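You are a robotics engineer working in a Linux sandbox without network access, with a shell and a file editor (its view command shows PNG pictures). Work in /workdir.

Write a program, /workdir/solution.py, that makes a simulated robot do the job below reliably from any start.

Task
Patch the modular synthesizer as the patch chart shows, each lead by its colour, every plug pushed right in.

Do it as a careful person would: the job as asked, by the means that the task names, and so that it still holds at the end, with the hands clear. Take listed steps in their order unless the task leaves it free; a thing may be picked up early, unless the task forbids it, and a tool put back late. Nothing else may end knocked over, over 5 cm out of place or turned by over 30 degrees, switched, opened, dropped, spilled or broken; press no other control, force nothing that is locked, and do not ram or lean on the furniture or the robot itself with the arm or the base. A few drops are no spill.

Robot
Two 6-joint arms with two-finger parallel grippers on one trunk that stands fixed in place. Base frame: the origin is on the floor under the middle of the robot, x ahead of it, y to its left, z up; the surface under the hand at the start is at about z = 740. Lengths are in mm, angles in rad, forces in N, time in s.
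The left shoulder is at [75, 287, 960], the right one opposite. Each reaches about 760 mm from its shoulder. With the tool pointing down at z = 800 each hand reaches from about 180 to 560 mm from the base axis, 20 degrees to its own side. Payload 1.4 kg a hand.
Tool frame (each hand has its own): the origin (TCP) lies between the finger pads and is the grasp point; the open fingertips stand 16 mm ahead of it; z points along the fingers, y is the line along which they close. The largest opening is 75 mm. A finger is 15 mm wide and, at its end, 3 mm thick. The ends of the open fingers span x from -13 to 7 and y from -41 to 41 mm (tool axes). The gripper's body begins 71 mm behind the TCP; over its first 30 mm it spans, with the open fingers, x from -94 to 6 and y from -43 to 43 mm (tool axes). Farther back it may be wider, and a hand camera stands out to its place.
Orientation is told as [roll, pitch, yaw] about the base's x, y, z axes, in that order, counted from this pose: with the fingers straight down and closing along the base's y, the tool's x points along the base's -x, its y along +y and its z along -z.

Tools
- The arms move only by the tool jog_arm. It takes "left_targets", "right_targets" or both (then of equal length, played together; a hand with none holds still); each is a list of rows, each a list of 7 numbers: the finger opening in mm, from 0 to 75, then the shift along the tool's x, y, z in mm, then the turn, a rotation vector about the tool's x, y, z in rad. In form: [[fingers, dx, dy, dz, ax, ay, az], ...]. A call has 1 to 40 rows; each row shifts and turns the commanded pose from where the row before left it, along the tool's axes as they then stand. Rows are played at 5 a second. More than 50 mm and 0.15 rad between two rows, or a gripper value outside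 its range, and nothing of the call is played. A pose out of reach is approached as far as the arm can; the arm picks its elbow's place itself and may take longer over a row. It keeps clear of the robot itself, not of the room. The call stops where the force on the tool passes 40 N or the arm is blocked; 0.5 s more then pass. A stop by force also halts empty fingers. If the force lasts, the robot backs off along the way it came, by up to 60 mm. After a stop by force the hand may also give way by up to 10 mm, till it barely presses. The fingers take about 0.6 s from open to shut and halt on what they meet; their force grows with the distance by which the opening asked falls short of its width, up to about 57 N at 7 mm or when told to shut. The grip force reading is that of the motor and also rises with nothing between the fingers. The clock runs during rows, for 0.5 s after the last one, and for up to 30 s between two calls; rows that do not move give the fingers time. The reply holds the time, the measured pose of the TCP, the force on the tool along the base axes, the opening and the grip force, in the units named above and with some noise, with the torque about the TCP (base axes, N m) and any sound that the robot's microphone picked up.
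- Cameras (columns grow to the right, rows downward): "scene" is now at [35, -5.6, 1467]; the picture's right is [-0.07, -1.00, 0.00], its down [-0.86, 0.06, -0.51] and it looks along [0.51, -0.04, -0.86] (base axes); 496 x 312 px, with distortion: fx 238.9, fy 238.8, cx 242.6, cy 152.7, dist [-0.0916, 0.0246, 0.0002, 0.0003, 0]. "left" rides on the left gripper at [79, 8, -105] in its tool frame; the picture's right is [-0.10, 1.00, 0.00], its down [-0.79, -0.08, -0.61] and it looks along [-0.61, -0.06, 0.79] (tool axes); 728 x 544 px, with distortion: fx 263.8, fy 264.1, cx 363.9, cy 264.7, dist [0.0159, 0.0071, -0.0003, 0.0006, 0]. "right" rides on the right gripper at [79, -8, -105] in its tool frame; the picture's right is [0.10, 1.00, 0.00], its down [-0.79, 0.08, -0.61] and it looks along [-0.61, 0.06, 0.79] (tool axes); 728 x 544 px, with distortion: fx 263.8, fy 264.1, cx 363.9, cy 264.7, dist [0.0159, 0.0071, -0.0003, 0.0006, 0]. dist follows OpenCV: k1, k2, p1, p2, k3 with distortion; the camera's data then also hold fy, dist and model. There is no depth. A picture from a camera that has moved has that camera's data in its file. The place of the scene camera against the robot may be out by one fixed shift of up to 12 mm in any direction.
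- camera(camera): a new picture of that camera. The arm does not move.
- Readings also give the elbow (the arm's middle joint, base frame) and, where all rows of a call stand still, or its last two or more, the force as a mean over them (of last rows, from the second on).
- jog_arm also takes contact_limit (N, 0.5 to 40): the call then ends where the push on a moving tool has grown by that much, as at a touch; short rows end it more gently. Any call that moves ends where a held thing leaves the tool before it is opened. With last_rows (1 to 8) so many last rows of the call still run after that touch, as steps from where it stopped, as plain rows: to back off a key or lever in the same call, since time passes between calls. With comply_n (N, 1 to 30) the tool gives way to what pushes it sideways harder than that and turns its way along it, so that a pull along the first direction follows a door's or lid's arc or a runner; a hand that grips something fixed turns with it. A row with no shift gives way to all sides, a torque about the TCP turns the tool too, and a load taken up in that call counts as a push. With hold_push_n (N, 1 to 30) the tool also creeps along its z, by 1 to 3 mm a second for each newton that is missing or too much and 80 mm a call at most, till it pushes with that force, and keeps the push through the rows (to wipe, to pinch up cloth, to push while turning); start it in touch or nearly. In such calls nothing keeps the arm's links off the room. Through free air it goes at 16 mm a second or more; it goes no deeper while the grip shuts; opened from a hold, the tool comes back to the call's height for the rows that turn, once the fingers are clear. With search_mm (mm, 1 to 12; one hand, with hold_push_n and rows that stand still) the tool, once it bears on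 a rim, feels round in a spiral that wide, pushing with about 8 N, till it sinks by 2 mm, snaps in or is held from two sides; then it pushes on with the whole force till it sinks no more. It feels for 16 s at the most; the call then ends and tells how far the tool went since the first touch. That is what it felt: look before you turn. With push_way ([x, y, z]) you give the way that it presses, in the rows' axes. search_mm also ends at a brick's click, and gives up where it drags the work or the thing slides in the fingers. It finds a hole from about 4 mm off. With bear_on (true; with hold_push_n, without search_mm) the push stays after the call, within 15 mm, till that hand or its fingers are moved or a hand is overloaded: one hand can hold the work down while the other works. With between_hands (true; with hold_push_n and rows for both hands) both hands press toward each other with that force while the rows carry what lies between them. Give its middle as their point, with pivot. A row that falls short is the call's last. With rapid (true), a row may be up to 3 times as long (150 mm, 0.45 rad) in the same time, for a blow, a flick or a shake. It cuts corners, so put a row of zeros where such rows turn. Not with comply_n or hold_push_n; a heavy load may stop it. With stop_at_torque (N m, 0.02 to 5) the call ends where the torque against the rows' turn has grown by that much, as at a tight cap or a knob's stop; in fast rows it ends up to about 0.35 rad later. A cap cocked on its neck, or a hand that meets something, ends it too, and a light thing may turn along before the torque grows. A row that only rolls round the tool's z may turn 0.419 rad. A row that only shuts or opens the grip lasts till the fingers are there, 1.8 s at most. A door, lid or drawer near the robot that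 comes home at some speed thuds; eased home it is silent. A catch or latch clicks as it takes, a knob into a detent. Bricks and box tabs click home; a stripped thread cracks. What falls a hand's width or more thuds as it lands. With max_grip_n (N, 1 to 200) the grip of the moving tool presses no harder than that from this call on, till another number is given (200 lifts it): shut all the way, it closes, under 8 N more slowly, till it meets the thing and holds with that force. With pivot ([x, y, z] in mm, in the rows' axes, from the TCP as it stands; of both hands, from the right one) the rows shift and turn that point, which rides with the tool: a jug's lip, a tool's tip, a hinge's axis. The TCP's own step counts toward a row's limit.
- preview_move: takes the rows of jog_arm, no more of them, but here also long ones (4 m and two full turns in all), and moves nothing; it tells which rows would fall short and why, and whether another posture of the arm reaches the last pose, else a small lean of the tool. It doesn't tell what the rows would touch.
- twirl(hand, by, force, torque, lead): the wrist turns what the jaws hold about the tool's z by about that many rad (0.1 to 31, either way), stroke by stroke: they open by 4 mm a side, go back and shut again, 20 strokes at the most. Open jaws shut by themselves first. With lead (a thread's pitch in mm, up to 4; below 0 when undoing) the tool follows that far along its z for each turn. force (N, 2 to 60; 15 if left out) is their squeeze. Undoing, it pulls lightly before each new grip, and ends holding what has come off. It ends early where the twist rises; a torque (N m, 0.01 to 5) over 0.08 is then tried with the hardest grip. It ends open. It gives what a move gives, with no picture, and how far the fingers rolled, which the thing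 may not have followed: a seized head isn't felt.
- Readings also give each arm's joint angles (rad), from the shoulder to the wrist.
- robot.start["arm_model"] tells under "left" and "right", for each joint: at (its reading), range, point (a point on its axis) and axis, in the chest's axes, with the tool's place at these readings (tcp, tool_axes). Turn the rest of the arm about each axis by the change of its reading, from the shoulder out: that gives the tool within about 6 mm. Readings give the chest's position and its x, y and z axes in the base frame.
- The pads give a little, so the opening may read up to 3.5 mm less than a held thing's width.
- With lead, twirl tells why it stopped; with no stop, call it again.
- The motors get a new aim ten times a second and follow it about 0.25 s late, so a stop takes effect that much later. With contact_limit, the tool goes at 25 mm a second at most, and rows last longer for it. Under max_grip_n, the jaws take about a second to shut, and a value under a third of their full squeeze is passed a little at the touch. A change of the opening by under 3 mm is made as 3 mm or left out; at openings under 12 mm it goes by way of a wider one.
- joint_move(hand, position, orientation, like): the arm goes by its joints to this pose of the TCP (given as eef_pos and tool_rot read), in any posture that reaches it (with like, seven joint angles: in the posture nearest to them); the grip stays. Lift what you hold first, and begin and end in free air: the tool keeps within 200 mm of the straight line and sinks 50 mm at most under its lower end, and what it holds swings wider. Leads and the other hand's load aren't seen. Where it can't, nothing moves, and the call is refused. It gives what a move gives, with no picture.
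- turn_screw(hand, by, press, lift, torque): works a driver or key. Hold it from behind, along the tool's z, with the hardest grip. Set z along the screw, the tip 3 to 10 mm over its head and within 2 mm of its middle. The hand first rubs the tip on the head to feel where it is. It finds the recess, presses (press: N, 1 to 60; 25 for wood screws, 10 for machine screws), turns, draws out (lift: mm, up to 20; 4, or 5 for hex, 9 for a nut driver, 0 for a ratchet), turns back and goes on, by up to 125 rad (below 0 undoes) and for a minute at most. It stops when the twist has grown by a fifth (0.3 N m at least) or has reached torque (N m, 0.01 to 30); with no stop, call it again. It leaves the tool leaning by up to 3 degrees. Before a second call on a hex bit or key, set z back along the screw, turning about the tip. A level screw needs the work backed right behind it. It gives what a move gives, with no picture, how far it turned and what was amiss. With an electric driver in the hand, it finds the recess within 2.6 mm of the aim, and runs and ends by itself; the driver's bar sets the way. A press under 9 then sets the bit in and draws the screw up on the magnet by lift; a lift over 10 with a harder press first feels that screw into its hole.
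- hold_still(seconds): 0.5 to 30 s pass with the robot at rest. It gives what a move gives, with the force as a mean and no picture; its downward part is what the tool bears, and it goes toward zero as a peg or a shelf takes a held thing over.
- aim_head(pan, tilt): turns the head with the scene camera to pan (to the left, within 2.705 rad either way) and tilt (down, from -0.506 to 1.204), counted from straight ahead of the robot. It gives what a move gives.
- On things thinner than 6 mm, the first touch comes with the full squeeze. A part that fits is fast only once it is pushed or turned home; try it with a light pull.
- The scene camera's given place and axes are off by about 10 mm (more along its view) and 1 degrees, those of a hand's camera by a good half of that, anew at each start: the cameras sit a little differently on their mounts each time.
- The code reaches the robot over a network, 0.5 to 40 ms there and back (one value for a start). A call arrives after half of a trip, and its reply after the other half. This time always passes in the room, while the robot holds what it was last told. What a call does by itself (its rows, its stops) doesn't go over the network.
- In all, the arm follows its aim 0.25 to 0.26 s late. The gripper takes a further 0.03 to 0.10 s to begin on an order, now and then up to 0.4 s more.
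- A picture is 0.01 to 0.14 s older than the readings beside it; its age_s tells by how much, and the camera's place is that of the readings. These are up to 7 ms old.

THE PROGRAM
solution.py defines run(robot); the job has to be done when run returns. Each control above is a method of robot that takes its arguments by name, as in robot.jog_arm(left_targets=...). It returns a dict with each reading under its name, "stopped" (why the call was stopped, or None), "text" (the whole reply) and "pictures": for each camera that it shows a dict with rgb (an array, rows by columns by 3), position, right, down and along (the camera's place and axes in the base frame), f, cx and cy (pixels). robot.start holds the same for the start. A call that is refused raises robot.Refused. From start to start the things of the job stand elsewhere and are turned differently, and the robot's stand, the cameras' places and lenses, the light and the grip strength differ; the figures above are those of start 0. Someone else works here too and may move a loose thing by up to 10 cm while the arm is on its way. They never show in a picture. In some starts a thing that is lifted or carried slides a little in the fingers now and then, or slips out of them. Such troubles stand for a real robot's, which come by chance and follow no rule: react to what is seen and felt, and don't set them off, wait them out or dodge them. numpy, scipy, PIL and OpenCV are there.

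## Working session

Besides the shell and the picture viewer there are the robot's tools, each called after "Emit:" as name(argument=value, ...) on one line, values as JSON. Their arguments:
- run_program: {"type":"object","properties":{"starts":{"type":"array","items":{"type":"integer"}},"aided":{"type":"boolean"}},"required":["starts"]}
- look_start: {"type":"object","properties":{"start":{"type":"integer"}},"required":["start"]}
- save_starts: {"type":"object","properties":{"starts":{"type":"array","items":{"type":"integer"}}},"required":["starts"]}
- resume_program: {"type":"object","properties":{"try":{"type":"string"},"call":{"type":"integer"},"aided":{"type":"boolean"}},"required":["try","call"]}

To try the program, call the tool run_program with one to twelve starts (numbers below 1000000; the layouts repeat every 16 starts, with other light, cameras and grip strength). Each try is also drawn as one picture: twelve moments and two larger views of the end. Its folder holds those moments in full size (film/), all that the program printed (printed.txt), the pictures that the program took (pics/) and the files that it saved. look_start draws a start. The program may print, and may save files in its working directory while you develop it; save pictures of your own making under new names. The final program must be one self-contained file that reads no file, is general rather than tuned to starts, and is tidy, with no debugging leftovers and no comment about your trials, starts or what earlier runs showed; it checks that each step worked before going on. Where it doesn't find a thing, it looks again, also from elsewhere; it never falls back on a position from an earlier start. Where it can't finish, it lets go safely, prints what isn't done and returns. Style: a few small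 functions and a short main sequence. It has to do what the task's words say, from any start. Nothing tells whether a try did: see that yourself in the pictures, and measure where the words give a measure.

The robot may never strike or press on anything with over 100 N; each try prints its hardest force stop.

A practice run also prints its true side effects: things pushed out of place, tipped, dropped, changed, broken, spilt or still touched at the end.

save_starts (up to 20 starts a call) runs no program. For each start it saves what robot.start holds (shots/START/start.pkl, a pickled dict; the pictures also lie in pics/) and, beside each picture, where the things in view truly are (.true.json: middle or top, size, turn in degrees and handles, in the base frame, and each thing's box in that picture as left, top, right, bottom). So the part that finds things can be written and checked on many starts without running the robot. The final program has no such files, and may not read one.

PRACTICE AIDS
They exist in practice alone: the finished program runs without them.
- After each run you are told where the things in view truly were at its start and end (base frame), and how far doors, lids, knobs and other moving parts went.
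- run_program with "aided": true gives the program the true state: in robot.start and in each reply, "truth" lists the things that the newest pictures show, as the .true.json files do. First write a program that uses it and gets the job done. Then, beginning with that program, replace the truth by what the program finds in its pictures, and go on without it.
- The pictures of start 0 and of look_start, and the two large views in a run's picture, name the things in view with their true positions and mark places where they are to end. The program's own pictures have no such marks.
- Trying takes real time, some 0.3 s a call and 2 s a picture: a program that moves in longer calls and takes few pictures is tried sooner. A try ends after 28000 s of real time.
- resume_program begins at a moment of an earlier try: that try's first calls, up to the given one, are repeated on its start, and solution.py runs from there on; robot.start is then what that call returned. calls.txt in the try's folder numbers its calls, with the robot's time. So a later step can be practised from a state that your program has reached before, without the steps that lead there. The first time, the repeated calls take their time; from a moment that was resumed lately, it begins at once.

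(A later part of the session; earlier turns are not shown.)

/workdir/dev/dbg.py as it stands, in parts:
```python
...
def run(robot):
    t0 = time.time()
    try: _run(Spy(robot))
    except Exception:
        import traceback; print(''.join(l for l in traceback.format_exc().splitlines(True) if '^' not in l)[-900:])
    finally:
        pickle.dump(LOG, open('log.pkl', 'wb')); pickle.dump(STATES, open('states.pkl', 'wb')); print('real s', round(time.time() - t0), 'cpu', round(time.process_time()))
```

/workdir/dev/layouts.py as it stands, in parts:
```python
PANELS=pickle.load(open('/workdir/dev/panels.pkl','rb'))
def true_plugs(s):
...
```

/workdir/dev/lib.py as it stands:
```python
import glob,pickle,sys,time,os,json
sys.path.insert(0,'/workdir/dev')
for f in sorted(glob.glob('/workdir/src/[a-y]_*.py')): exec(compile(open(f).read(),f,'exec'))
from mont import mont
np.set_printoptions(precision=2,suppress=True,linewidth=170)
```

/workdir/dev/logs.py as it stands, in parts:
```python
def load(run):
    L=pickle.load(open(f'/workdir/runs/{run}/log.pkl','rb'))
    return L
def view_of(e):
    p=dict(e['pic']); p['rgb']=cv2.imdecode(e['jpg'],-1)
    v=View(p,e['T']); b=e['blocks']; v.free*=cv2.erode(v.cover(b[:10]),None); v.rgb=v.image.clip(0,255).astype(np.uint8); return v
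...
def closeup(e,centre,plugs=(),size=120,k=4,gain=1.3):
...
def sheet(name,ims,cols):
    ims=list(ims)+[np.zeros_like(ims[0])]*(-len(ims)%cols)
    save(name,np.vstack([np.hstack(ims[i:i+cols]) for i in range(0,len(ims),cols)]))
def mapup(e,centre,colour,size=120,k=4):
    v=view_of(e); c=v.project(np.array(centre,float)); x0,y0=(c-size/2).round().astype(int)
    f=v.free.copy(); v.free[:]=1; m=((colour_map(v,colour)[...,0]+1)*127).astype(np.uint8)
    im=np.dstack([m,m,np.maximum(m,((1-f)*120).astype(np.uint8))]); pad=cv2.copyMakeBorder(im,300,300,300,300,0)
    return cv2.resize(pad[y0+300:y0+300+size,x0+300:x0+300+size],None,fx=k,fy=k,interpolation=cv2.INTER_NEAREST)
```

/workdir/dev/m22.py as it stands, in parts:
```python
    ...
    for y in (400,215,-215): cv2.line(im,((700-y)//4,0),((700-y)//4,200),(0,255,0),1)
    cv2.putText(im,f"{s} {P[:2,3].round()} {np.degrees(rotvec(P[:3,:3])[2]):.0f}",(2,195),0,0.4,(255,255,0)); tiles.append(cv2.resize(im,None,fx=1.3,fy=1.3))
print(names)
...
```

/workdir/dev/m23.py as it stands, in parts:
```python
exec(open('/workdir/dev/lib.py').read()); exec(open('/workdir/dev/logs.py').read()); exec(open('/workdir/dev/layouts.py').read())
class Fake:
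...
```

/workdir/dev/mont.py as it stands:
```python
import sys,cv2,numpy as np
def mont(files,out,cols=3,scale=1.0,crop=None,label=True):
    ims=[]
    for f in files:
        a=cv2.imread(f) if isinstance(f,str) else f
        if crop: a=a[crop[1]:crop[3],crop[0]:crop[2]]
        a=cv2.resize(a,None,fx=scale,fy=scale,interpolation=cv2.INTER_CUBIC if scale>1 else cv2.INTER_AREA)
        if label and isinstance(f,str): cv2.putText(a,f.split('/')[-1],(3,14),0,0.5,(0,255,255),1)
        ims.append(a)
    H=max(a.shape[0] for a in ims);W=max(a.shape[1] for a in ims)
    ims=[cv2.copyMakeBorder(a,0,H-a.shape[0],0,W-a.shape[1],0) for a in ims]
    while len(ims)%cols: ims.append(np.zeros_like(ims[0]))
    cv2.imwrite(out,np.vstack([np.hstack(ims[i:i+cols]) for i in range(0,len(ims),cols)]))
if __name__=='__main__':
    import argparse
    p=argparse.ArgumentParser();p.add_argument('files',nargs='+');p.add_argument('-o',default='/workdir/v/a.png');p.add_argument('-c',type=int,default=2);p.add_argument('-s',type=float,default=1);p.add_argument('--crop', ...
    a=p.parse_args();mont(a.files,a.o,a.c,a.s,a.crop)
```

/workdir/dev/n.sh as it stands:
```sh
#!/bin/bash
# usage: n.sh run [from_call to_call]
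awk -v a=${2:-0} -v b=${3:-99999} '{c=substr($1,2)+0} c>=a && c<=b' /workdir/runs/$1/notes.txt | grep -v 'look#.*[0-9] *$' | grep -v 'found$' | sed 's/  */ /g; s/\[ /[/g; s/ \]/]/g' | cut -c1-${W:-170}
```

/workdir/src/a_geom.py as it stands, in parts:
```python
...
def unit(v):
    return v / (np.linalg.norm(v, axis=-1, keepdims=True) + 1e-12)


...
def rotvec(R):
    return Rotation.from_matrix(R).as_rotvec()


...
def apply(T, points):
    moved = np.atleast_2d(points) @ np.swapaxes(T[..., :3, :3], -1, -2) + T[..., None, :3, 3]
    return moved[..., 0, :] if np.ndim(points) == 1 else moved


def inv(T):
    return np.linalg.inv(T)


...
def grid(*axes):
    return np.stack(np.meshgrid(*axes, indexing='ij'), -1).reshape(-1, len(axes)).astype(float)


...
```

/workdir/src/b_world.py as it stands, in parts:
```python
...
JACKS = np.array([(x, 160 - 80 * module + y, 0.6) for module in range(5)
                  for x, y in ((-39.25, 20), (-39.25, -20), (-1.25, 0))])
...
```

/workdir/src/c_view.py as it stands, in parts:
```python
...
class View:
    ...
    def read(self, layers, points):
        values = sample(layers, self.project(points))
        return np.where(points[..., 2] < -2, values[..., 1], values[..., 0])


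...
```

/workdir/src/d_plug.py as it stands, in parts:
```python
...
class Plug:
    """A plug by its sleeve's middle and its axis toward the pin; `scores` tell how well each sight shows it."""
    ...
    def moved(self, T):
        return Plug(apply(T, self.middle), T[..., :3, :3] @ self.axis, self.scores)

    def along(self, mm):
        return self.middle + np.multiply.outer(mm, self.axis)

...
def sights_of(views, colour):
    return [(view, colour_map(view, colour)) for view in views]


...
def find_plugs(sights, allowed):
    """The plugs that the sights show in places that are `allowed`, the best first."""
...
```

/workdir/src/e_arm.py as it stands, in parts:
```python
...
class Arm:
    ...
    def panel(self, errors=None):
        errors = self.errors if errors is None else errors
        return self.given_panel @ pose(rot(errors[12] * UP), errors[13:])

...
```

```bash
cd /workdir && grep -h -A1 'push 34' runs/023_start1/notes.txt | head -3 | cut -c1-150; for s in 0 2 8 9 11; do echo "== $s"; W=130 dev/n.sh 023_start$s | grep -E 'push|seated|STOP|heard|grasp|gap|=====|rest' | sed "s/'stops so far: [0-9]*', //; s/the commanded pose.*//"; done
```

```text
[83 167s] push 34 [-10.1   6.  -16.5]
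[86 172s]   look#18 r (55, 89, 0) [ 0.1  0.1 -0.1  0.4 -0.3  0.1] 1 
== 0
[29 67s] ===== calibrated
[29 67s] ===== red 0
[33 73s] grasp 2.6 right P([-142.5 -228.1 -44.5] [28 -96 0] [0 92]) [68. 0. 0.] True
[39 88s] gap 9.6
[51 117s] ['heard: snap']
[51 117s] push 20 [3.4 3.4 -14.2]
[54 124s] seated? 0 [-1.1 1. 0.7] [0.8]
[54 124s] ===== red 5
[60 142s] grasp 13.0 left P([-80. 141.7 -28.7] [-63 15 -76] [64 75]) [68. -15. 0.] True
[67 160s] gap 9.6
[79 191s] push 20 [6.4 -4.4 -5.5]
[80 194s] STOP left ['stopped in row 12 (left hand): the arm was blocked; 
[80 194s] push 27 [3. -5.6 -5.8]
[81 197s] STOP left ['stopped in row 12 (left hand): the arm was blocked; 
[81 197s] ['heard: snap']
[81 197s] push 34 [-5.8 -5.7 -13.6]
[84 203s] seated? 5 [-1. -1.8 0.4] [0.9]
[84 203s] ===== yellow 1
[89 220s] grasp 9.8 right P([-207.7 193.1 -44.5] [-50 87 0] [0 53]) [60. 0. 0.] True
[97 239s] gap 9.6
[110 272s] ['heard: snap']
[110 272s] push 20 [1.2 2.1 -15.1]
[113 279s] seated? 1 [-0.5 0.5 0.8] [0.7]
[113 279s] ===== yellow 8
[117 286s] grasp 8.4 right P([-229. 96.1 -44.5] [-94 33 0] [0 89]) [68. 0. 0.] True
[124 305s] gap 9.6
[168 388s] rest 18.7 P([-120. -20. -44.5] [50 -87 0] []) True 3.4
[175 408s] regrip gap 9.3
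[178 415s] ===== yellow 8
[184 426s] grasp 6.5 right P([-142. -17.9 -44.5] [-6 -100 0] [0 0 84]) [68. 0. 20.] True
[190 445s] gap 9.6
[201 475s] push 20 [1.4 1.6 -9.8]
[202 478s] STOP right ['stopped in row 13 (right hand): the arm was blocked; 
[202 478s] push 27 [-0.2 1.4 -13.4]
[205 485s] seated? 8 [-0.4 0.7 1.9] [0.7]
[205 485s] ===== end
== 2
[29 65s] ===== calibrated
[29 65s] ===== red 0
[33 72s] grasp 19.2 right P([-6.8 -254.5 -44.5] [50 -87 -1] [44 83]) [105. 8. -20.] False
[39 87s] gap 9.6
[40 89s] rest 17.6 P([-120. 20. -44.5] [50 -87 0] []) True 3.4
[41 94s] STOP right ['stopped in row 16 (right hand): the held thing left the tool; 
[41 94s] ['heard: thud']
[48 118s] regrip gap 0.0
[50 124s] ===== red 0
[59 145s] ===== red 0
[64 161s] grasp 4.8 right P([-98.1 -314.7 -44.5] [-100 -10 0] [0 88]) [68. 0. 0.] True
[70 178s] gap 9.6
[73 192s] STOP right ['stopped in row 23 (right hand): the arm was blocked; 
[78 219s] STOP right ['stopped in row 27 (right hand): the arm was blocked; 
[83 232s] push 20 [-26.7 -2.2 -33.8]
[86 239s] seated? 0 [-1.4 1.3 -7.2] [0.]
[86 239s] ===== red 0
[88 244s] grasp 18.1 right P([-121.9 -2.3 -44.5] [-76 65 0] [72]) [105. -8. 0.] False
== 8
[29 65s] ===== calibrated
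[29 65s] ===== red 0
[31 69s] grasp 7.1 right P([-101.2 -183.3 -44.5] [10 -99 0] [76]) [68. 0. 20.] True
[37 82s] gap 9.5
[50 114s] ['heard: snap']
[50 114s] push 20 [2.2 2.3 -12.7]
[53 121s] seated? 0 [-0.7 0.6 0.6] [0.9]
[53 121s] ===== red 5
[59 138s] grasp 3.8 left P([-132. 177. -37.] [-67 -74 -1] [89 91]) [60. 0. 20.] True
[61 146s] ===== red 5
[65 154s] grasp 7.6 left P([-130.8 155.2 -43.1] [-59 -81 0] [91 88]) [68. 8. 20.] True
[71 172s] gap 9.5
[82 204s] push 20 [-1.4 -2.9 -7.1]
[83 207s] STOP left ['stopped in row 12 (left hand): the arm was blocked; 
[83 207s] push 27 [-3.5 -2.7 -7.8]
[84 210s] STOP left ['stopped in row 11 (left hand): the arm was blocked; 
[84 210s] push 34 [-11. -4.8 -9.4]
[118 267s] rest 14.4 P([-195. 120. -44.5] [-50 -87 0] []) True 3.4
[124 285s] regrip gap 9.3
[127 293s] ===== red 5
[131 301s] grasp 9.3 left P([-147.6 281.1 -44.5] [-95 32 0] [64 0]) [68. -8. 20.] True
[133 306s] ===== red 5
[134 308s] STOP left ['left hand out of reach, approached as far as the arm can: row 4 (row 4: joint 4 at its end (1 is at the sho
[137 312s] grasp 2.6 left P([-188.2 276. -44.5] [-72 70 0] [92 0]) [68. 0. 0.] True
[145 331s] gap 0.0
== 9
[29 66s] ===== calibrated
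[29 66s] ===== red 0
[36 82s] grasp 10.5 right P([-156. -208.7 -44.5] [29 -96 0] [0 89 81]) [68. 0. 0.] True
[43 102s] gap 9.8
[53 130s] ['heard: snap']
[53 130s] push 20 [-0.1 2.1 -13.3]
[56 138s] seated? 0 [-1.3 1. 0.4] [0.9]
[56 138s] ===== red 5
[72 190s] ===== red 5
[84 227s] grasp 18.7 left P([-87.4 101.2 -35.1] [-99 -17 0] [77 13 9 62]) [132. 0. 0.] False
[86 233s] ===== red 5
[92 243s] grasp 11.2 left P([-89.2 103. -32.2] [-65 -42 -63] [71 79 74]) [68. 30. -20.] True
[99 261s] gap 9.8
[112 294s] ['heard: snap']
[112 294s] push 20 [4.7 -3.7 -12.5]
[115 300s] seated? 5 [-0.2 -0.6 0.4] [0.8]
[115 300s] ===== yellow 1
[120 316s] grasp 5.7 left P([-263.3 198.2 -44.5] [-43 90 1] [0 91]) [68. 0. 0.] True
[127 336s] gap 9.5
[138 368s] ['heard: snap']
[138 368s] push 20 [0.7 -1. -13.1]
[141 375s] seated? 1 [0.1 0.4 0.4] [0.9]
[141 375s] ===== yellow 8
[145 385s] grasp 7.3 left P([-115.2 154.6 -33.1] [-80 -18 -57] [89 88]) [68. 15. 0.] True
[152 401s] gap 9.8
[165 433s] ['heard: snap']
[165 433s] push 20 [2.4 -0.3 -12.4]
[168 441s] seated? 8 [0.1 0.1 0.4] [0.8]
[168 441s] ===== end
== 11
[29 67s] ===== calibrated
[29 67s] ===== red 0
[36 83s] grasp 8.2 right P([-85.1 -291.6 -44.6] [70 -71 1] [0 90 80]) [68. 0. -20.] True
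[45 110s] gap 9.6
[58 145s] push 20 [1.5 -0.8 -8.4]
[59 148s] STOP right ['stopped in row 12 (right hand): the arm was blocked; 
[59 148s] push 27 [-4.1 4.1 -10.6]
[60 150s] STOP right ['stopped in row 11 (right hand): the arm was blocked; 
[60 150s] push 34 [-9.5 7. -11.3]
[72 174s] push 20 [-9.7 4.2 -6.]
[73 176s] STOP right ['stopped in row 12 (right hand): the arm was blocked; 
[73 176s] push 27 [-17.8 9.3 -7.9]
[74 179s] STOP right ['stopped in row 11 (right hand): the arm was blocked; 
[74 179s] push 34 [-35.5 15.4 -11.8]
[97 229s] rest 21.9 P([-120. 40. -44.5] [50 -87 0] []) True 3.4
[104 253s] regrip gap 9.6
[105 255s] STOP right ['right hand out of reach, approached as far as the arm can: row 7 (row 7: joint 4 at its end (1 is at the s
[107 261s] ===== red 0
[108 262s] STOP right ['right hand out of reach, approached as far as the arm can: row 4 (row 4: joint 4 at its end (1 is at the s
[109 262s] grasp 2.0 right P([-139.5 34.2 -44.5] [84 -54 -4] [87]) [68. 0. 0.] True
[117 286s] gap 9.6
[147 346s] push 20 [-3.1 4.2 -3.2]
[158 365s] rest 25.1 P([-165. 180. -44.5] [97 -26 0] []) True 3.4
[165 385s] regrip gap 9.6
[168 392s] ===== red 0
[170 397s] grasp 6.2 right P([-169.9 186.3 -44.5] [89 -45 0] [80]) [68. 0. 20.] True
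[178 418s] gap 9.6
[211 483s] push 20 [-6.8 2.4 -7.8]
[212 486s] STOP right ['stopped in row 12 (right hand): the arm was blocked; 
[212 486s] push 27 [-11.1 5.8 -9.5]
[213 488s] STOP right ['stopped in row 8 (right hand): the arm was blocked; 
[213 488s] push 34 [-12.5 7.2 -11.8]
[225 513s] rest 21.5 P([-135. 40. -44.5] [50 -87 0] []) True 3.4
[232 533s] regrip gap 9.6
[235 542s] ===== red 0
[237 548s] grasp 7.3 right P([-126.6 98.5 -44.5] [75 -66 0] [77]) [68. 0. 0.] True
```

```bash
cd /workdir && ls runs/023_start11 runs/023_start11/film; sed -n 56,60p runs/023_start11/calls.txt | cut -c1-400; W=150 dev/n.sh 023_start11 45 100; grep look runs/023_start11/notes.txt | awk '{print $1,$3}' | sed -n 16,24p | tr '\n' ' '
```

```text
runs/023_start11:
calls.txt
film
film.png
log.pkl
notes.txt
pics
printed.txt
solution.py
states.pkl

runs/023_start11/film:
00_0s.png
01_23s.png
02_49s.png
03_73s.png
04_103s.png
05_136s.png
06_183s.png
07_235s.png
08_300s.png
09_376s.png
10_470s.png
11_554s.png
56 139.2 s jog_arm
57 140.4 s jog_arm
58 144.8 s jog_arm
59 147.6 s jog_arm
60 150.3 s jog_arm
[45 110s] gap 9.6
[49 126s] held P([5.5 0.8 15.4] [92 -8 38] [68]) strain 0.0
[54 137s] landed [-6.4 1.1 -0.8]
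[55 138s] drag [-3.9 -0.5 -0.3]
[56 139s] drag [-1. 1.6 -0.3]
[57 140s] drag [1.3 -1.8 -3.2]
[58 145s] push 20 [1.5 -0.8 -8.4]
[59 148s] STOP right ['stops so far: 1', 'stopped in row 12 (right hand): the arm was blocked; the commanded pose is now the measured one'] [79. 83.1 
[59 148s] push 27 [-4.1 4.1 -10.6]
[60 150s] STOP right ['stops so far: 2', 'stopped in row 11 (right hand): the arm was blocked; the commanded pose is now the measured one'] [79.3 81.1
[60 150s] push 34 [-9.5 7. -11.3]
[62 153s] look#17 r (14, 55, 0) UNPLACED
[62 153s] held P([4.2 0.8 14.9] [92 -10 38] [72]) strain 0.0
[67 165s] landed [-10. 3.9 -6.6]
[68 166s] drag [-9.5 2.2 -7.1]
[69 167s] drag [-9.5 2.7 -7.2]
[70 168s] drag [-9.3 2.7 -7.6]
[71 169s] drag [-9.2 3. -7.6]
[72 174s] push 20 [-9.7 4.2 -6.]
[73 176s] STOP right ['stops so far: 3', 'stopped in row 12 (right hand): the arm was blocked; the commanded pose is now the measured one'] [79.5 79.4
[73 176s] push 27 [-17.8 9.3 -7.9]
[74 179s] STOP right ['stops so far: 4', 'stopped in row 11 (right hand): the arm was blocked; the commanded pose is now the measured one'] [80.3 75. 
[74 179s] push 34 [-35.5 15.4 -11.8]
[76 183s] look#18 r (0, 62, 0) UNPLACED
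[76 183s] held P([4. 0.6 14.9] [93 -2 37] [74]) strain 0.0
[81 199s] landed [-10.6 5.7 -6.4]
[82 200s] drag [-6.5 3.2 -6.4]
[83 202s] drag [-3. 2.1 -6.2]
[84 203s] drag [2.2 -0.2 -6.4]
[85 204s] drag [5.6 -1.4 -6.]
[87 207s] look#19 r (2, 55, 0) UNPLACED
[87 207s] held P([2.5 0.9 14.3] [93 -4 38] [68]) strain 0.0
[92 222s] landed [-9. -1.9 0.8]
[93 223s] drag [-3.4 1.5 1.]
[94 224s] drag [1.5 -3.5 1.1]
[95 225s] drag [6.5 4.5 1.4]
[96 227s] drag [10.5 -3.8 0.7]
[97 229s] rest 21.9 P([-120. 40. -44.5] [50 -87 0] []) True 3.4
[39 look#15 [49 look#16 [62 look#17 [76 look#18 [87 look#19 [103 look#20 [109 look#21 [111 look#22 [121 look#23 
```

```bash
cd /workdir && python3 - <<'EOF'
exec(open('/workdir/dev/lib.py').read()); exec(open('/workdir/dev/logs.py').read())
L=load('023_start11')
ims=[]
for i in (16,17,18,19):
    ims.append(closeup(L[i],JACKS[0]+[0,0,15],[],240,2,1.2)[::-1,::-1].copy())
    print(i,[ (t['name'][:9],t['centre'],t['yaw'],t['tilt']) for t in L[i]['truth'] if t['name'] in('red plug','modular synthesizer')])
f=cv2.imread('runs/023_start11/film/05_136s.png')[...,::-1]; print(f.shape)
ims+= [cv2.resize(f,(480,480*f.shape[0]//f.shape[1]))]
ims[-1]=cv2.copyMakeBorder(ims[-1],0,480-ims[-1].shape[0],0,0,0)
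sheet('a.png',ims,3)
EOF
```

```text
16 [('red plug', [385.0, -26.0, 748.0], -117.0, 77), ('red plug', [490.0, 138.0, 825.0], 146.0, 2), ('modular s', [521.0, -43.0, 770.0], -94.0, 0)]
17 [('red plug', [386.0, -27.0, 749.0], -32.0, 81), ('red plug', [483.0, 137.0, 806.0], 144.0, 5), ('modular s', [515.0, -45.0, 770.0], -92.0, 0)]
18 [('red plug', [388.0, -28.0, 748.0], -36.0, 80), ('red plug', [454.0, 126.0, 808.0], 143.0, 6), ('modular s', [501.0, -51.0, 770.0], -87.0, 0)]
19 [('red plug', [390.0, -28.0, 749.0], -35.0, 81), ('red plug', [493.0, 141.0, 808.0], 141.0, 10), ('modular s', [520.0, -44.0, 770.0], -93.0, 0)]
(400, 640, 3)
```

View /workdir/v/a.png

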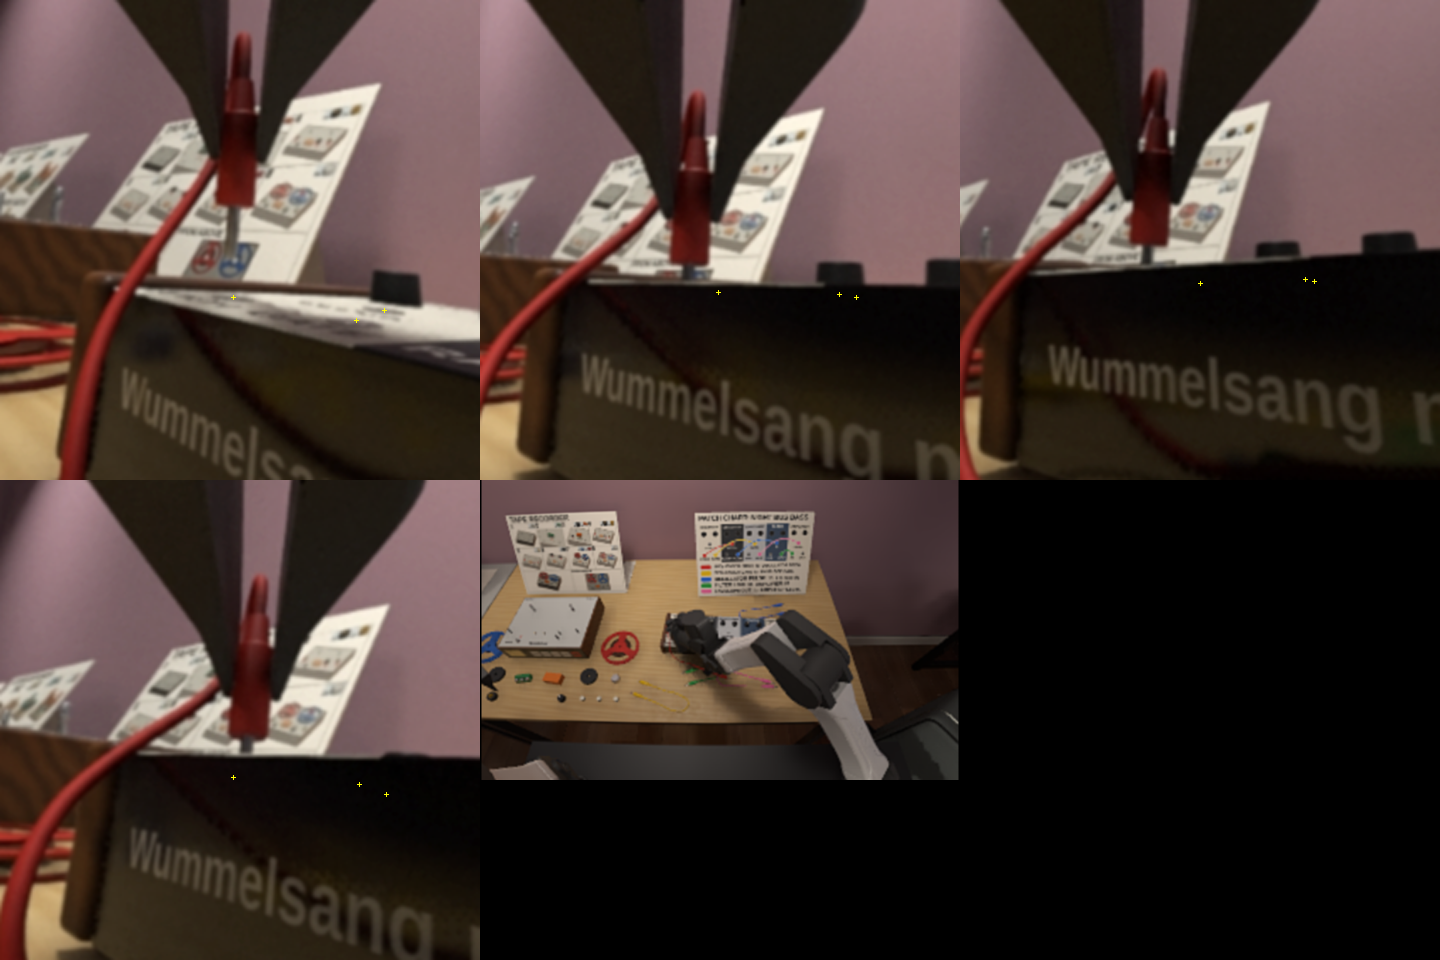

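```bash
cd /workdir && W=110 dev/n.sh 023_start0 124 168 | awk '/drag|landed/{printf "%s ", $4 " " $5 " " $6; next}{print "\n" $0}' | grep -v '^$'; W=150 dev/n.sh 023_start9 56 92;  W=150 dev/n.sh 023_start8 56 66; W=150 dev/n.sh 023_start8 124 147
```

```text
[124 305s] gap 9.6
[129 323s] held P([7.1 -0.2 17.5] [93 3 37] [55]) strain 0.0
[-5.5 -0. -1.] [-3.7 0.1 -0.3] [-1. 0.6 -0.5] [2.9 -0.3 -0.5] [5.6 0.7 -0.6] 
[140 339s] held P([8.3 -1.7 18.9] [93 2 37] [58]) strain 0.0
[-8.3 -2. -2.3] [-6. -1.9 -1.7] [-1.7 -1.9 -2.] [2.2 -1.9 -1.7] [5.1 -2.1 -1.8] 
[149 355s] held P([8.1 -0.9 19.6] [93 2 37] [56]) strain 0.0
[-7.3 0.7 -2.2] [-4. 2.2 -1.5] [-1.1 0.5 -1.9] [3.1 2.4 -1.7] [5.9 -0.1 -1.5] 
[160 372s] held P([7.6 -0.3 20.1] [93 1 36] [58]) strain 0.0
[-11.4 -0.1 -2.1] [-5.4 0.3 -1.4] [-1.2 -0.4 -1.4] [4.2 0.2 -1.6] [8.9 -0. -1.3] 
[168 388s] rest 18.7 P([-120. -20. -44.5] [50 -87 0] []) True 3.4
[56 138s] seated? 0 [-1.3 1. 0.4] [0.9]
[56 138s] ===== red 5
[62 156s] found P([-86.6 311.5 -44.5] [-91 41 0] [22 48])
[64 160s] found P([-86.7 311.5 -44.5] [-91 41 0] [22 48 0])
[67 173s] found P([-88. 310.8 -41.2] [-87 42 -24] [15 48 0 39])
[72 190s] ===== red 5
[76 200s] found P([-87.9 312.1 -44.6] [-90 44 0] [22 46])
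[78 204s] found P([-88. 312.1 -44.6] [-90 43 0] [22 45 0])
[84 227s] found P([-87.4 101.2 -35.1] [-99 -17 0] [77 13 9 62])
[84 227s] grasp 18.7 left P([-87.4 101.2 -35.1] [-99 -17 0] [77 13 9 62]) [132. 0. 0.] False
[86 233s] close P([-91.2 103.4 -29.3] [-50 -47 -73] [23 24 24 21 68])
[86 233s] ===== red 5
[90 240s] found P([-88.1 312.6 -45.1] [-90 44 0] [22 48])
[92 243s] found P([-89.2 103. -32.2] [-65 -42 -63] [71 79 74])
[92 243s] grasp 11.2 left P([-89.2 103. -32.2] [-65 -42 -63] [71 79 74]) [68. 30. -20.] True
[59 138s] found P([-132. 177. -37.] [-67 -74 -1] [89 91])
[59 138s] grasp 3.8 left P([-132. 177. -37.] [-67 -74 -1] [89 91]) [60. 0. 20.] True
[61 146s] close P([-132.2 177.1 -36.5] [-68 -74 0] [27 27 0])
[61 146s] ===== red 5
[65 154s] found P([-130.8 155.2 -43.1] [-59 -81 0] [91 88])
[65 154s] grasp 7.6 left P([-130.8 155.2 -43.1] [-59 -81 0] [91 88]) [68. 8. 20.] True
[124 285s] regrip gap 9.3
[127 293s] ===== red 5
[131 301s] look#28 l (69, 162, 3) UNPLACED
[131 301s] found P([-147.6 281.1 -44.5] [-95 32 0] [64 0]) P([152.9 285.7 -44.5] [-39 -92 0] [60 0])
[131 301s] grasp 9.3 left P([-147.6 281.1 -44.5] [-95 32 0] [64 0]) [68. -8. 20.] True
[133 306s] look#29 l (9, 30, 2) UNPLACED
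[133 306s] close P([-148.5 282. -44.5] [-82 -13 56] [22 0 0])
[133 306s] ===== red 5
[134 308s] STOP left ['left hand out of reach, approached as far as the arm can: row 4 (row 4: joint 4 at its end (1 is at the shoulder); short by 11.
[135 308s] look#30 l (19, 52, 0) UNPLACED
[137 312s] found P([-188.2 276. -44.5] [-72 70 0] [92 0])
[137 312s] grasp 2.6 left P([-188.2 276. -44.5] [-72 70 0] [92 0]) [68. 0. 0.] True
[139 315s] look#32 l (1, 5, 0) UNPLACED
[139 315s] close P([-187.9 278.5 -44.5] [-72 70 0] [13 0 87])
[144 329s] down P([7.3 -4. 30.4] [94 0 34] [13 0 87])
[145 331s] gap 0.0
```

View /workdir/runs/023_start2/film.png

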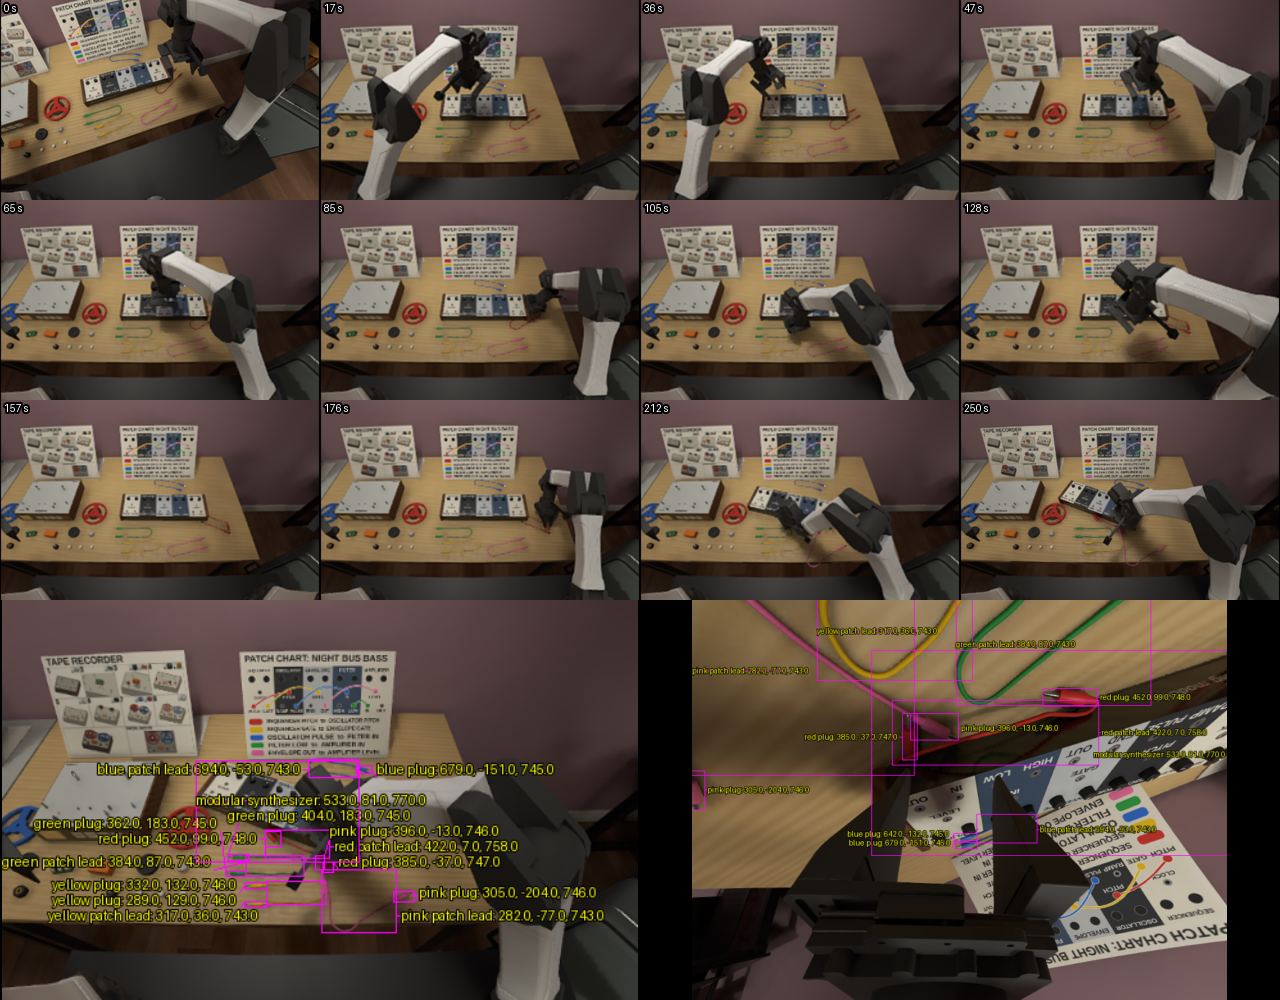

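```bash
cd /workdir && python3 - <<'EOF'
exec(open('/workdir/dev/lib.py').read()); exec(open('/workdir/dev/logs.py').read())
ims=[]
def pick(run,calls,c,size):
    L=load(run)
    for k in calls:
        e=min(L,key=lambda e:abs(e['call']-k)); im=closeup(e,c,[],size,480/size if 0 else 1,1.2)[::-1,::-1]
        im=cv2.resize(im,(480,480),interpolation=cv2.INTER_CUBIC); cv2.putText(im,f"{run[4:]} {e['call']}",(4,16),0,0.6,(255,255,0),2); ims.append(im)
pick('023_start0',(129,184),(-30,20,10),260)
pick('023_start9',(60,143,168),(-40,100,10),260)
pick('023_start2',(57,),(-50,-230,-30),240)
sheet('a.png',ims,3)
EOF
```

```text
(no output)
```

View /workdir/v/a.png

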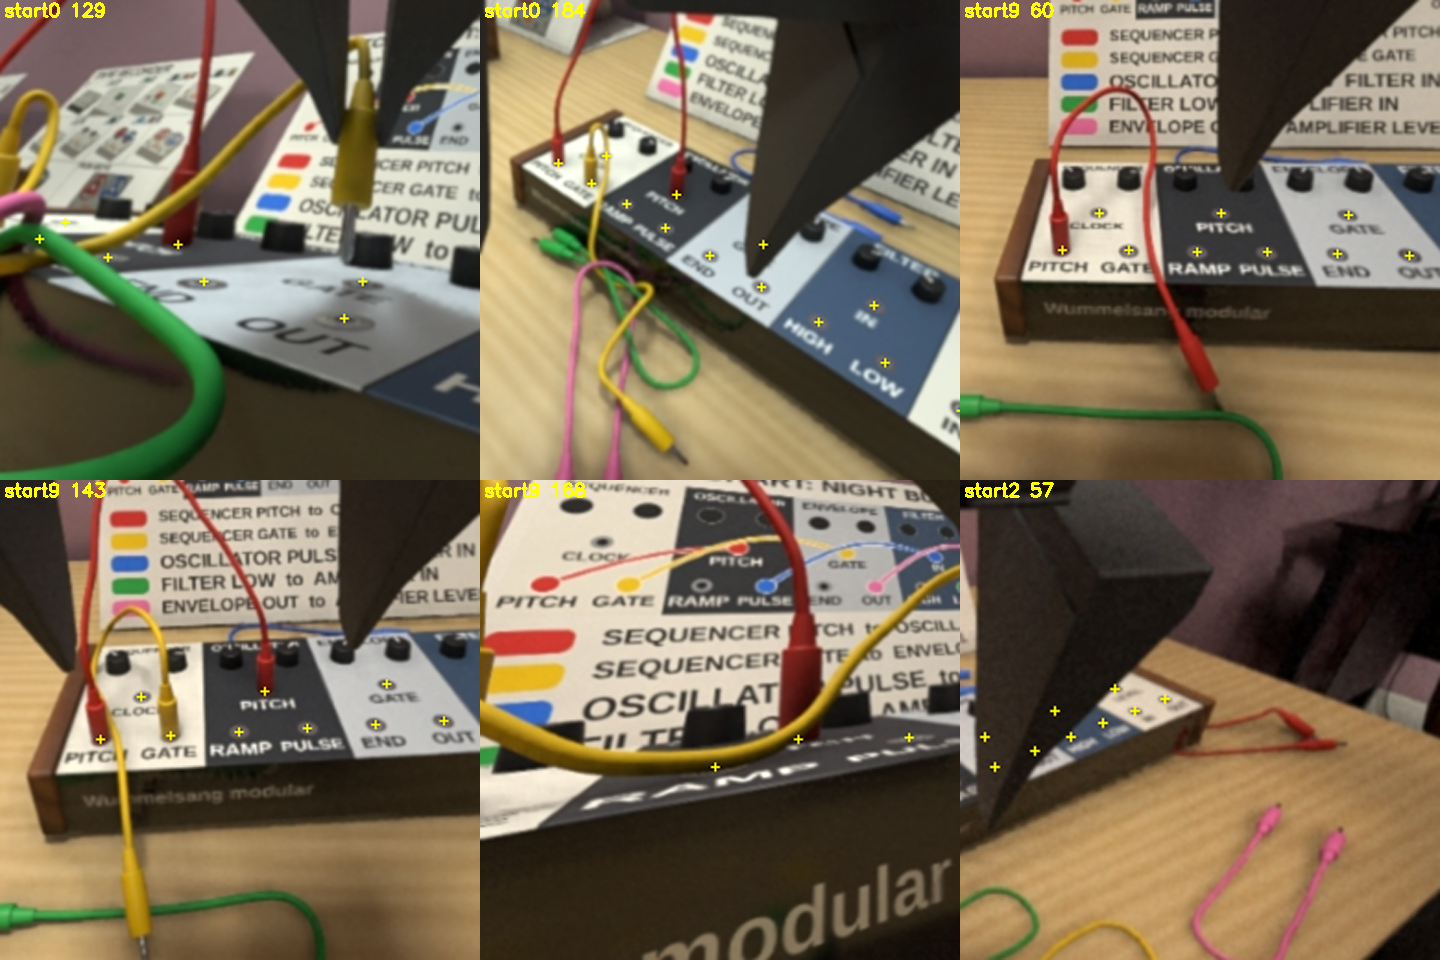

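```bash
cd /workdir && cat dev/layouts.py; python3 - <<'EOF'
exec(open('/workdir/dev/lib.py').read()); exec(open('/workdir/dev/logs.py').read())
ims=[]
def pick(run,calls,c,size,gain=2.5):
    L=load(run)
    for k in calls:
        e=min(L,key=lambda e:abs(e['call']-k)); im=closeup(e,c,[],size,1,gain)[::-1,::-1]
        im=cv2.resize(im,(400,400),interpolation=cv2.INTER_CUBIC); cv2.putText(im,f"{run[4:]} {e['call']}",(4,16),0,0.6,(255,255,0),2); ims.append(im); print(e['T'][:3,3])
pick('023_start11',(62,76),(-66,195,-45),130)
pick('023_start9',(60,),(-66,195,-45),60)
pick('023_start2',(31,33,57),(-50,-205,-45),110,1.6)
sheet('a.png',ims,3)
EOF
```

```text
PANELS=pickle.load(open('/workdir/dev/panels.pkl','rb'))
def true_plugs(s):
    out={}
    st,r,p=pickle.load(open(glob.glob(f'/workdir/runs/01[45]_start{s}/log.pkl')[0],'rb'))
    for t in st['truth']+p['truth']:
        if t['name'].endswith(' plug'):
            h=np.radians(t['yaw']+90); a=np.array([np.cos(h),np.sin(h),0]); c=np.array(t['centre'])+2*a; c[2]=745.5
            L=out.setdefault(t['name'].split()[0],[])
            if all(np.linalg.norm(c-x[0])>5 for x in L): L.append((c,a))
    if s==15: out['blue']=[(np.array([690,-185,745.5]),np.array([0,-1.,0]))]
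    for k,L in out.items():
        if len(L)==1: c,a=L[0]; L.append((c+42*np.cross(a,UP),a))
    return out
[-144.64   68.57   -1.63]
[-173.49   56.43   -2.52]
[-264.94  139.17  191.38]
[-260.68 -106.7   244.66]
[-279.53 -231.05  244.28]
[-282.98  264.91  244.91]
```

View /workdir/v/a.png

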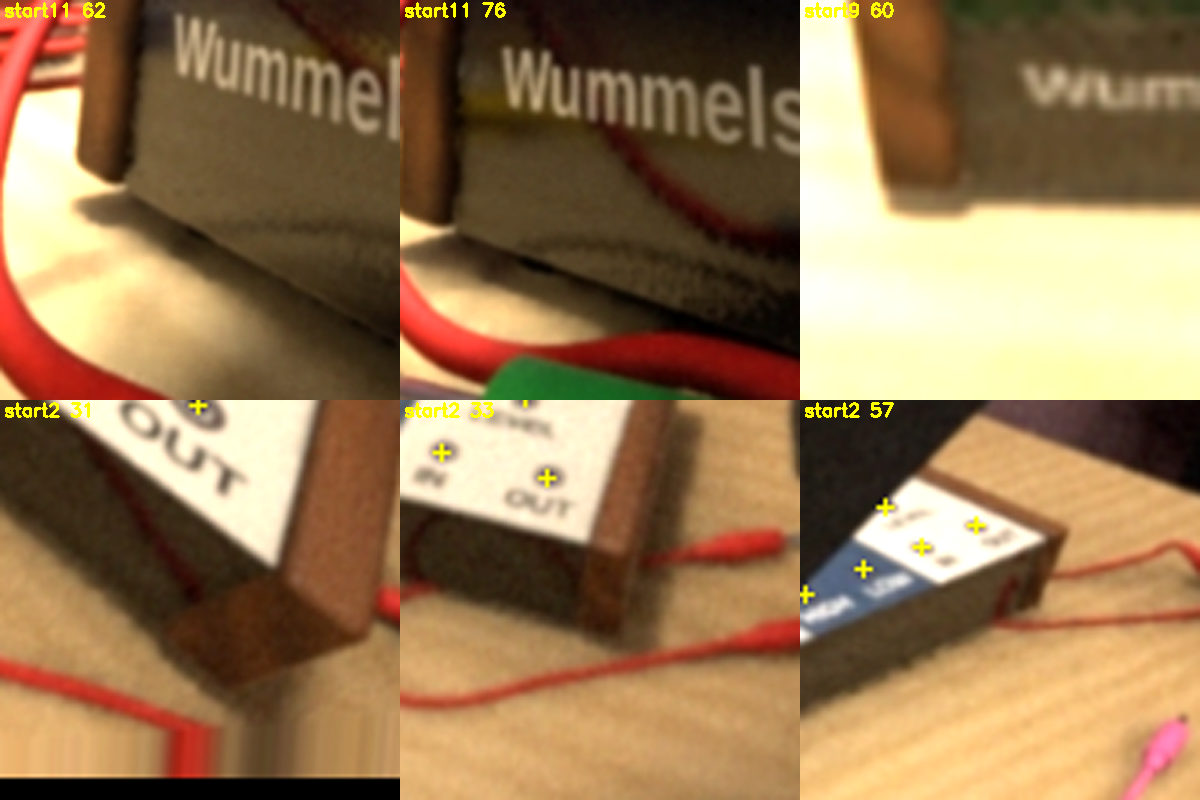

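```bash
cd /workdir
python3 - <<'EOF'
exec(open('/workdir/dev/lib.py').read()); exec(open('/workdir/dev/logs.py').read()); exec(open('/workdir/dev/layouts.py').read())
COL=dict(red=(230,0,0),yellow=(200,170,0),blue=(0,60,255),green=(0,160,0),pink=(255,90,200))
ims=[]
for s in range(16):
    P=PANELS[s]; P=P[1] if isinstance(P,tuple) else P
    im=np.full((290,390,3),255,np.uint8); px=lambda p:np.c_[(330-np.atleast_2d(p)[:,1])*.52,(215-np.atleast_2d(p)[:,0])*.52].astype(np.int32)
    cv2.polylines(im,[px(np.array([(-68,-215),(-68,215),(68,215),(68,-215)]))],True,(0,0,0),1)
    for f in grid((-50,50),(-185,185)): cv2.circle(im,tuple(px(f)[0].tolist()),4,(0,0,0),-1)
    for c,L in true_plugs(s).items():
        pl=[Plug(m,a).moved(inv(P)) for m,a in L[:2]]
        a=unit(pl[0].axis+pl[1].axis); e=[p.along(-108) for p in pl]; mid=(e[0]+e[1])/2; t=np.linspace(0,np.pi,9)[:,None]
        arc=mid+np.cos(t)*(e[0]-mid)-np.sin(t)*a*21
        cv2.polylines(im,[px(np.vstack([pl[0].middle,arc,pl[1].middle]))],False,COL[c],2)
        for p in pl: cv2.polylines(im,[px(p.along(np.array([-13,13])))],False,COL[c],6)
    for side in (1,-1):
        f=apply(inv(P),np.array([60,300*side,790.])); 
    cv2.putText(im,f'{s} {P[:2,3].round()} {np.degrees(rotvec(P[:3,:3])[2]):.0f}',(4,14),0,0.45,(0,0,0),1); cv2.rectangle(im,(0,0),(389,289),(150,150,150))
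    ims.append(im)
sheet('a.png',ims,4)
EOF
```

```text
(no output)
```

View /workdir/v/a.png

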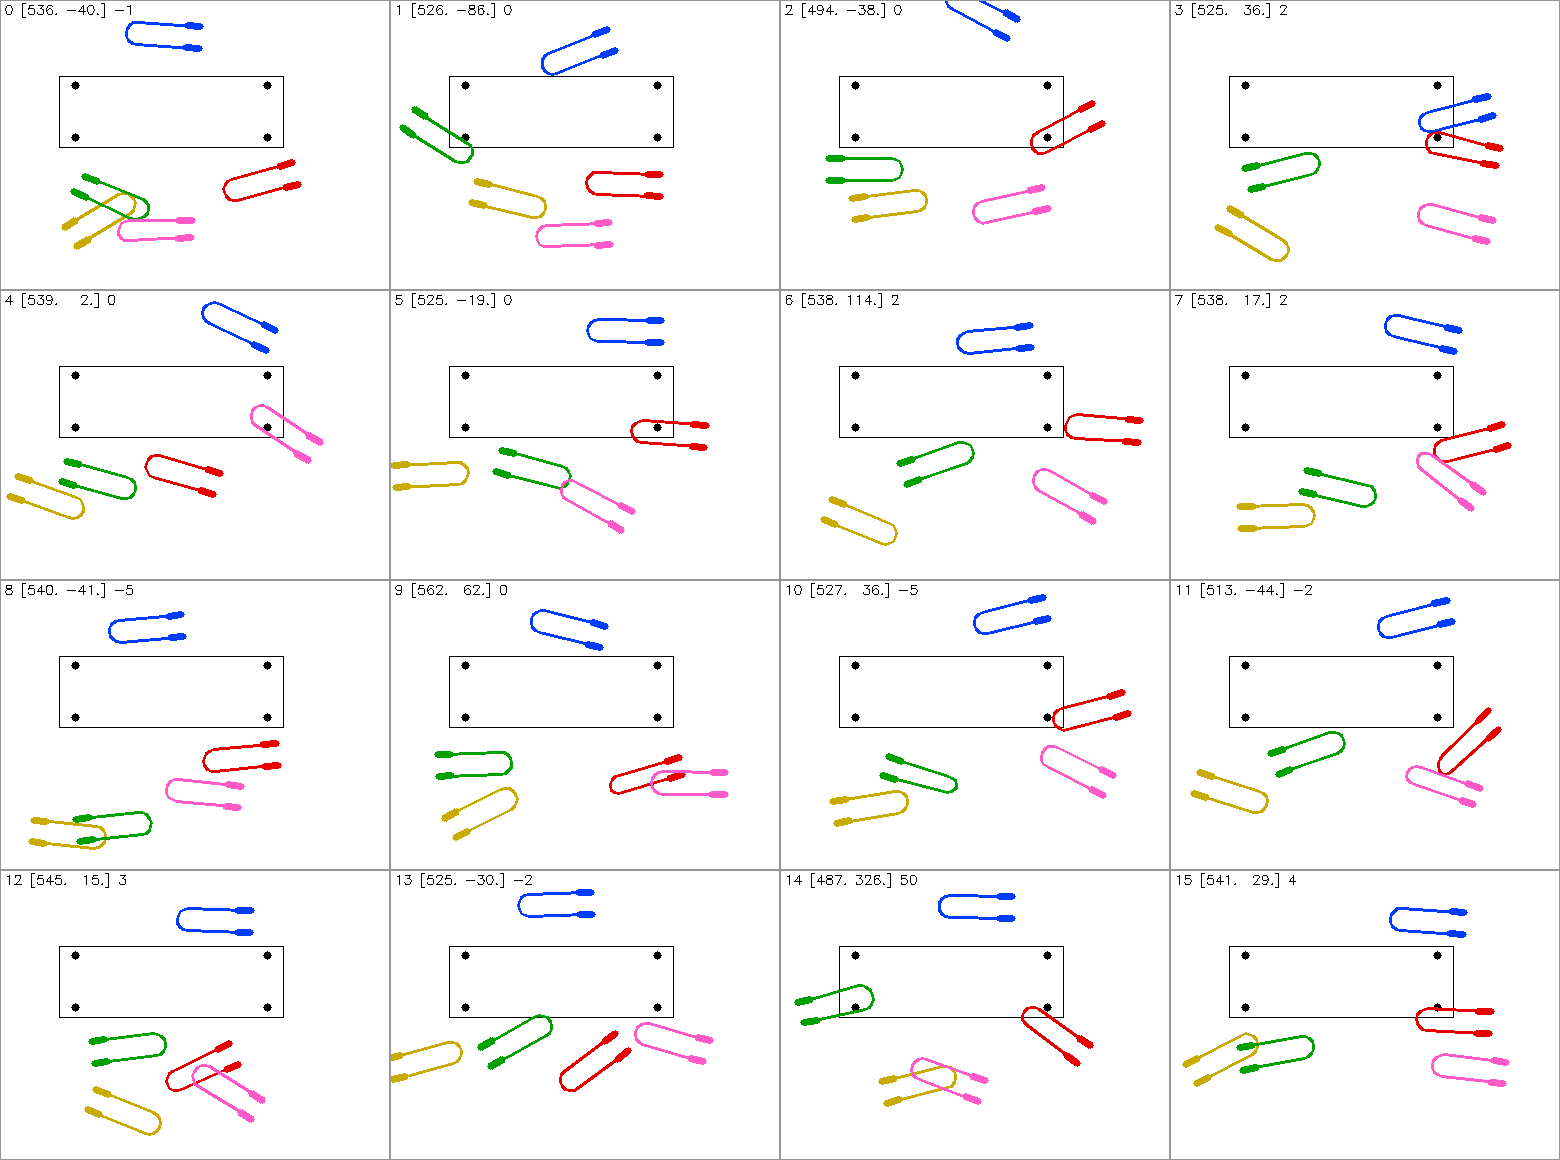

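```bash
cd /workdir && cat > dev/t2.py <<'EOF'
exec(open('/workdir/dev/lib.py').read()); exec(open('/workdir/dev/logs.py').read())
np.set_printoptions(precision=1)
L=load('023_start9'); E=[e for e in L if 56<e['call']<=64]
S=sights_of([view_of(e) for e in E[:2]],'red')
_pn=plug_near
def plug_near(spot,s):
    p=_pn(spot,s); print(spot,p.middle,p.axis,p.scores); return p
find_plugs(S,lambda p:np.linalg.norm(p-JACKS[0],axis=-1)<310)
c=np.array([-89,103,-32.])
sheet('a.png',[f(e) for e in E for f in (lambda e:closeup(e,c,[],120,3),lambda e:mapup(e,c,'red',120,3))],4)
EOF
python3 dev/t2.py
```

```text
[-76.  324.  -44.5] [-80.1 318.3 -44.4] [-0.6 -0.8 -0. ] [0.3 0.4]
[ -8.  336.  -44.5] [-13.7 328.6 -44.5] [ 0.7  0.7 -0. ] [0.3 0.4]
[-84.  328.    0.5] [-86.7 322.1  -2.8] [-0.1  0.4  0.9] [0.2 0.3]
[-96.  316.  -44.5] [-86.6 311.5 -44.5] [-0.9  0.4  0. ] [0.2 0.5]
[-80.  324.  -29.5] [-82.1 316.8 -40.7] [-0.6 -0.8 -0.1] [0.3 0.4]
[-104.   300.    15.5] [-107.6  293.5   28. ] [ 0.2  0.3 -0.9] [0.2 0.3]
[-72.  336.  -29.5] [-75.4 329.4 -31.2] [-0.6 -0.6  0.5] [0.2 0.2]
[-44.  308.  -44.5] [-56.3 306.  -44.4] [-1.  -0.1  0. ] [0.3 0.4]
[-112.   336.   -44.5] [-104.3  324.6  -44.5] [-0.7  0.7  0. ] [0.2 0. ]
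[-96.  312.   15.5] [-92.7 318.   13.3] [ 0.4  0.6 -0.7] [0.2 0.3]
```

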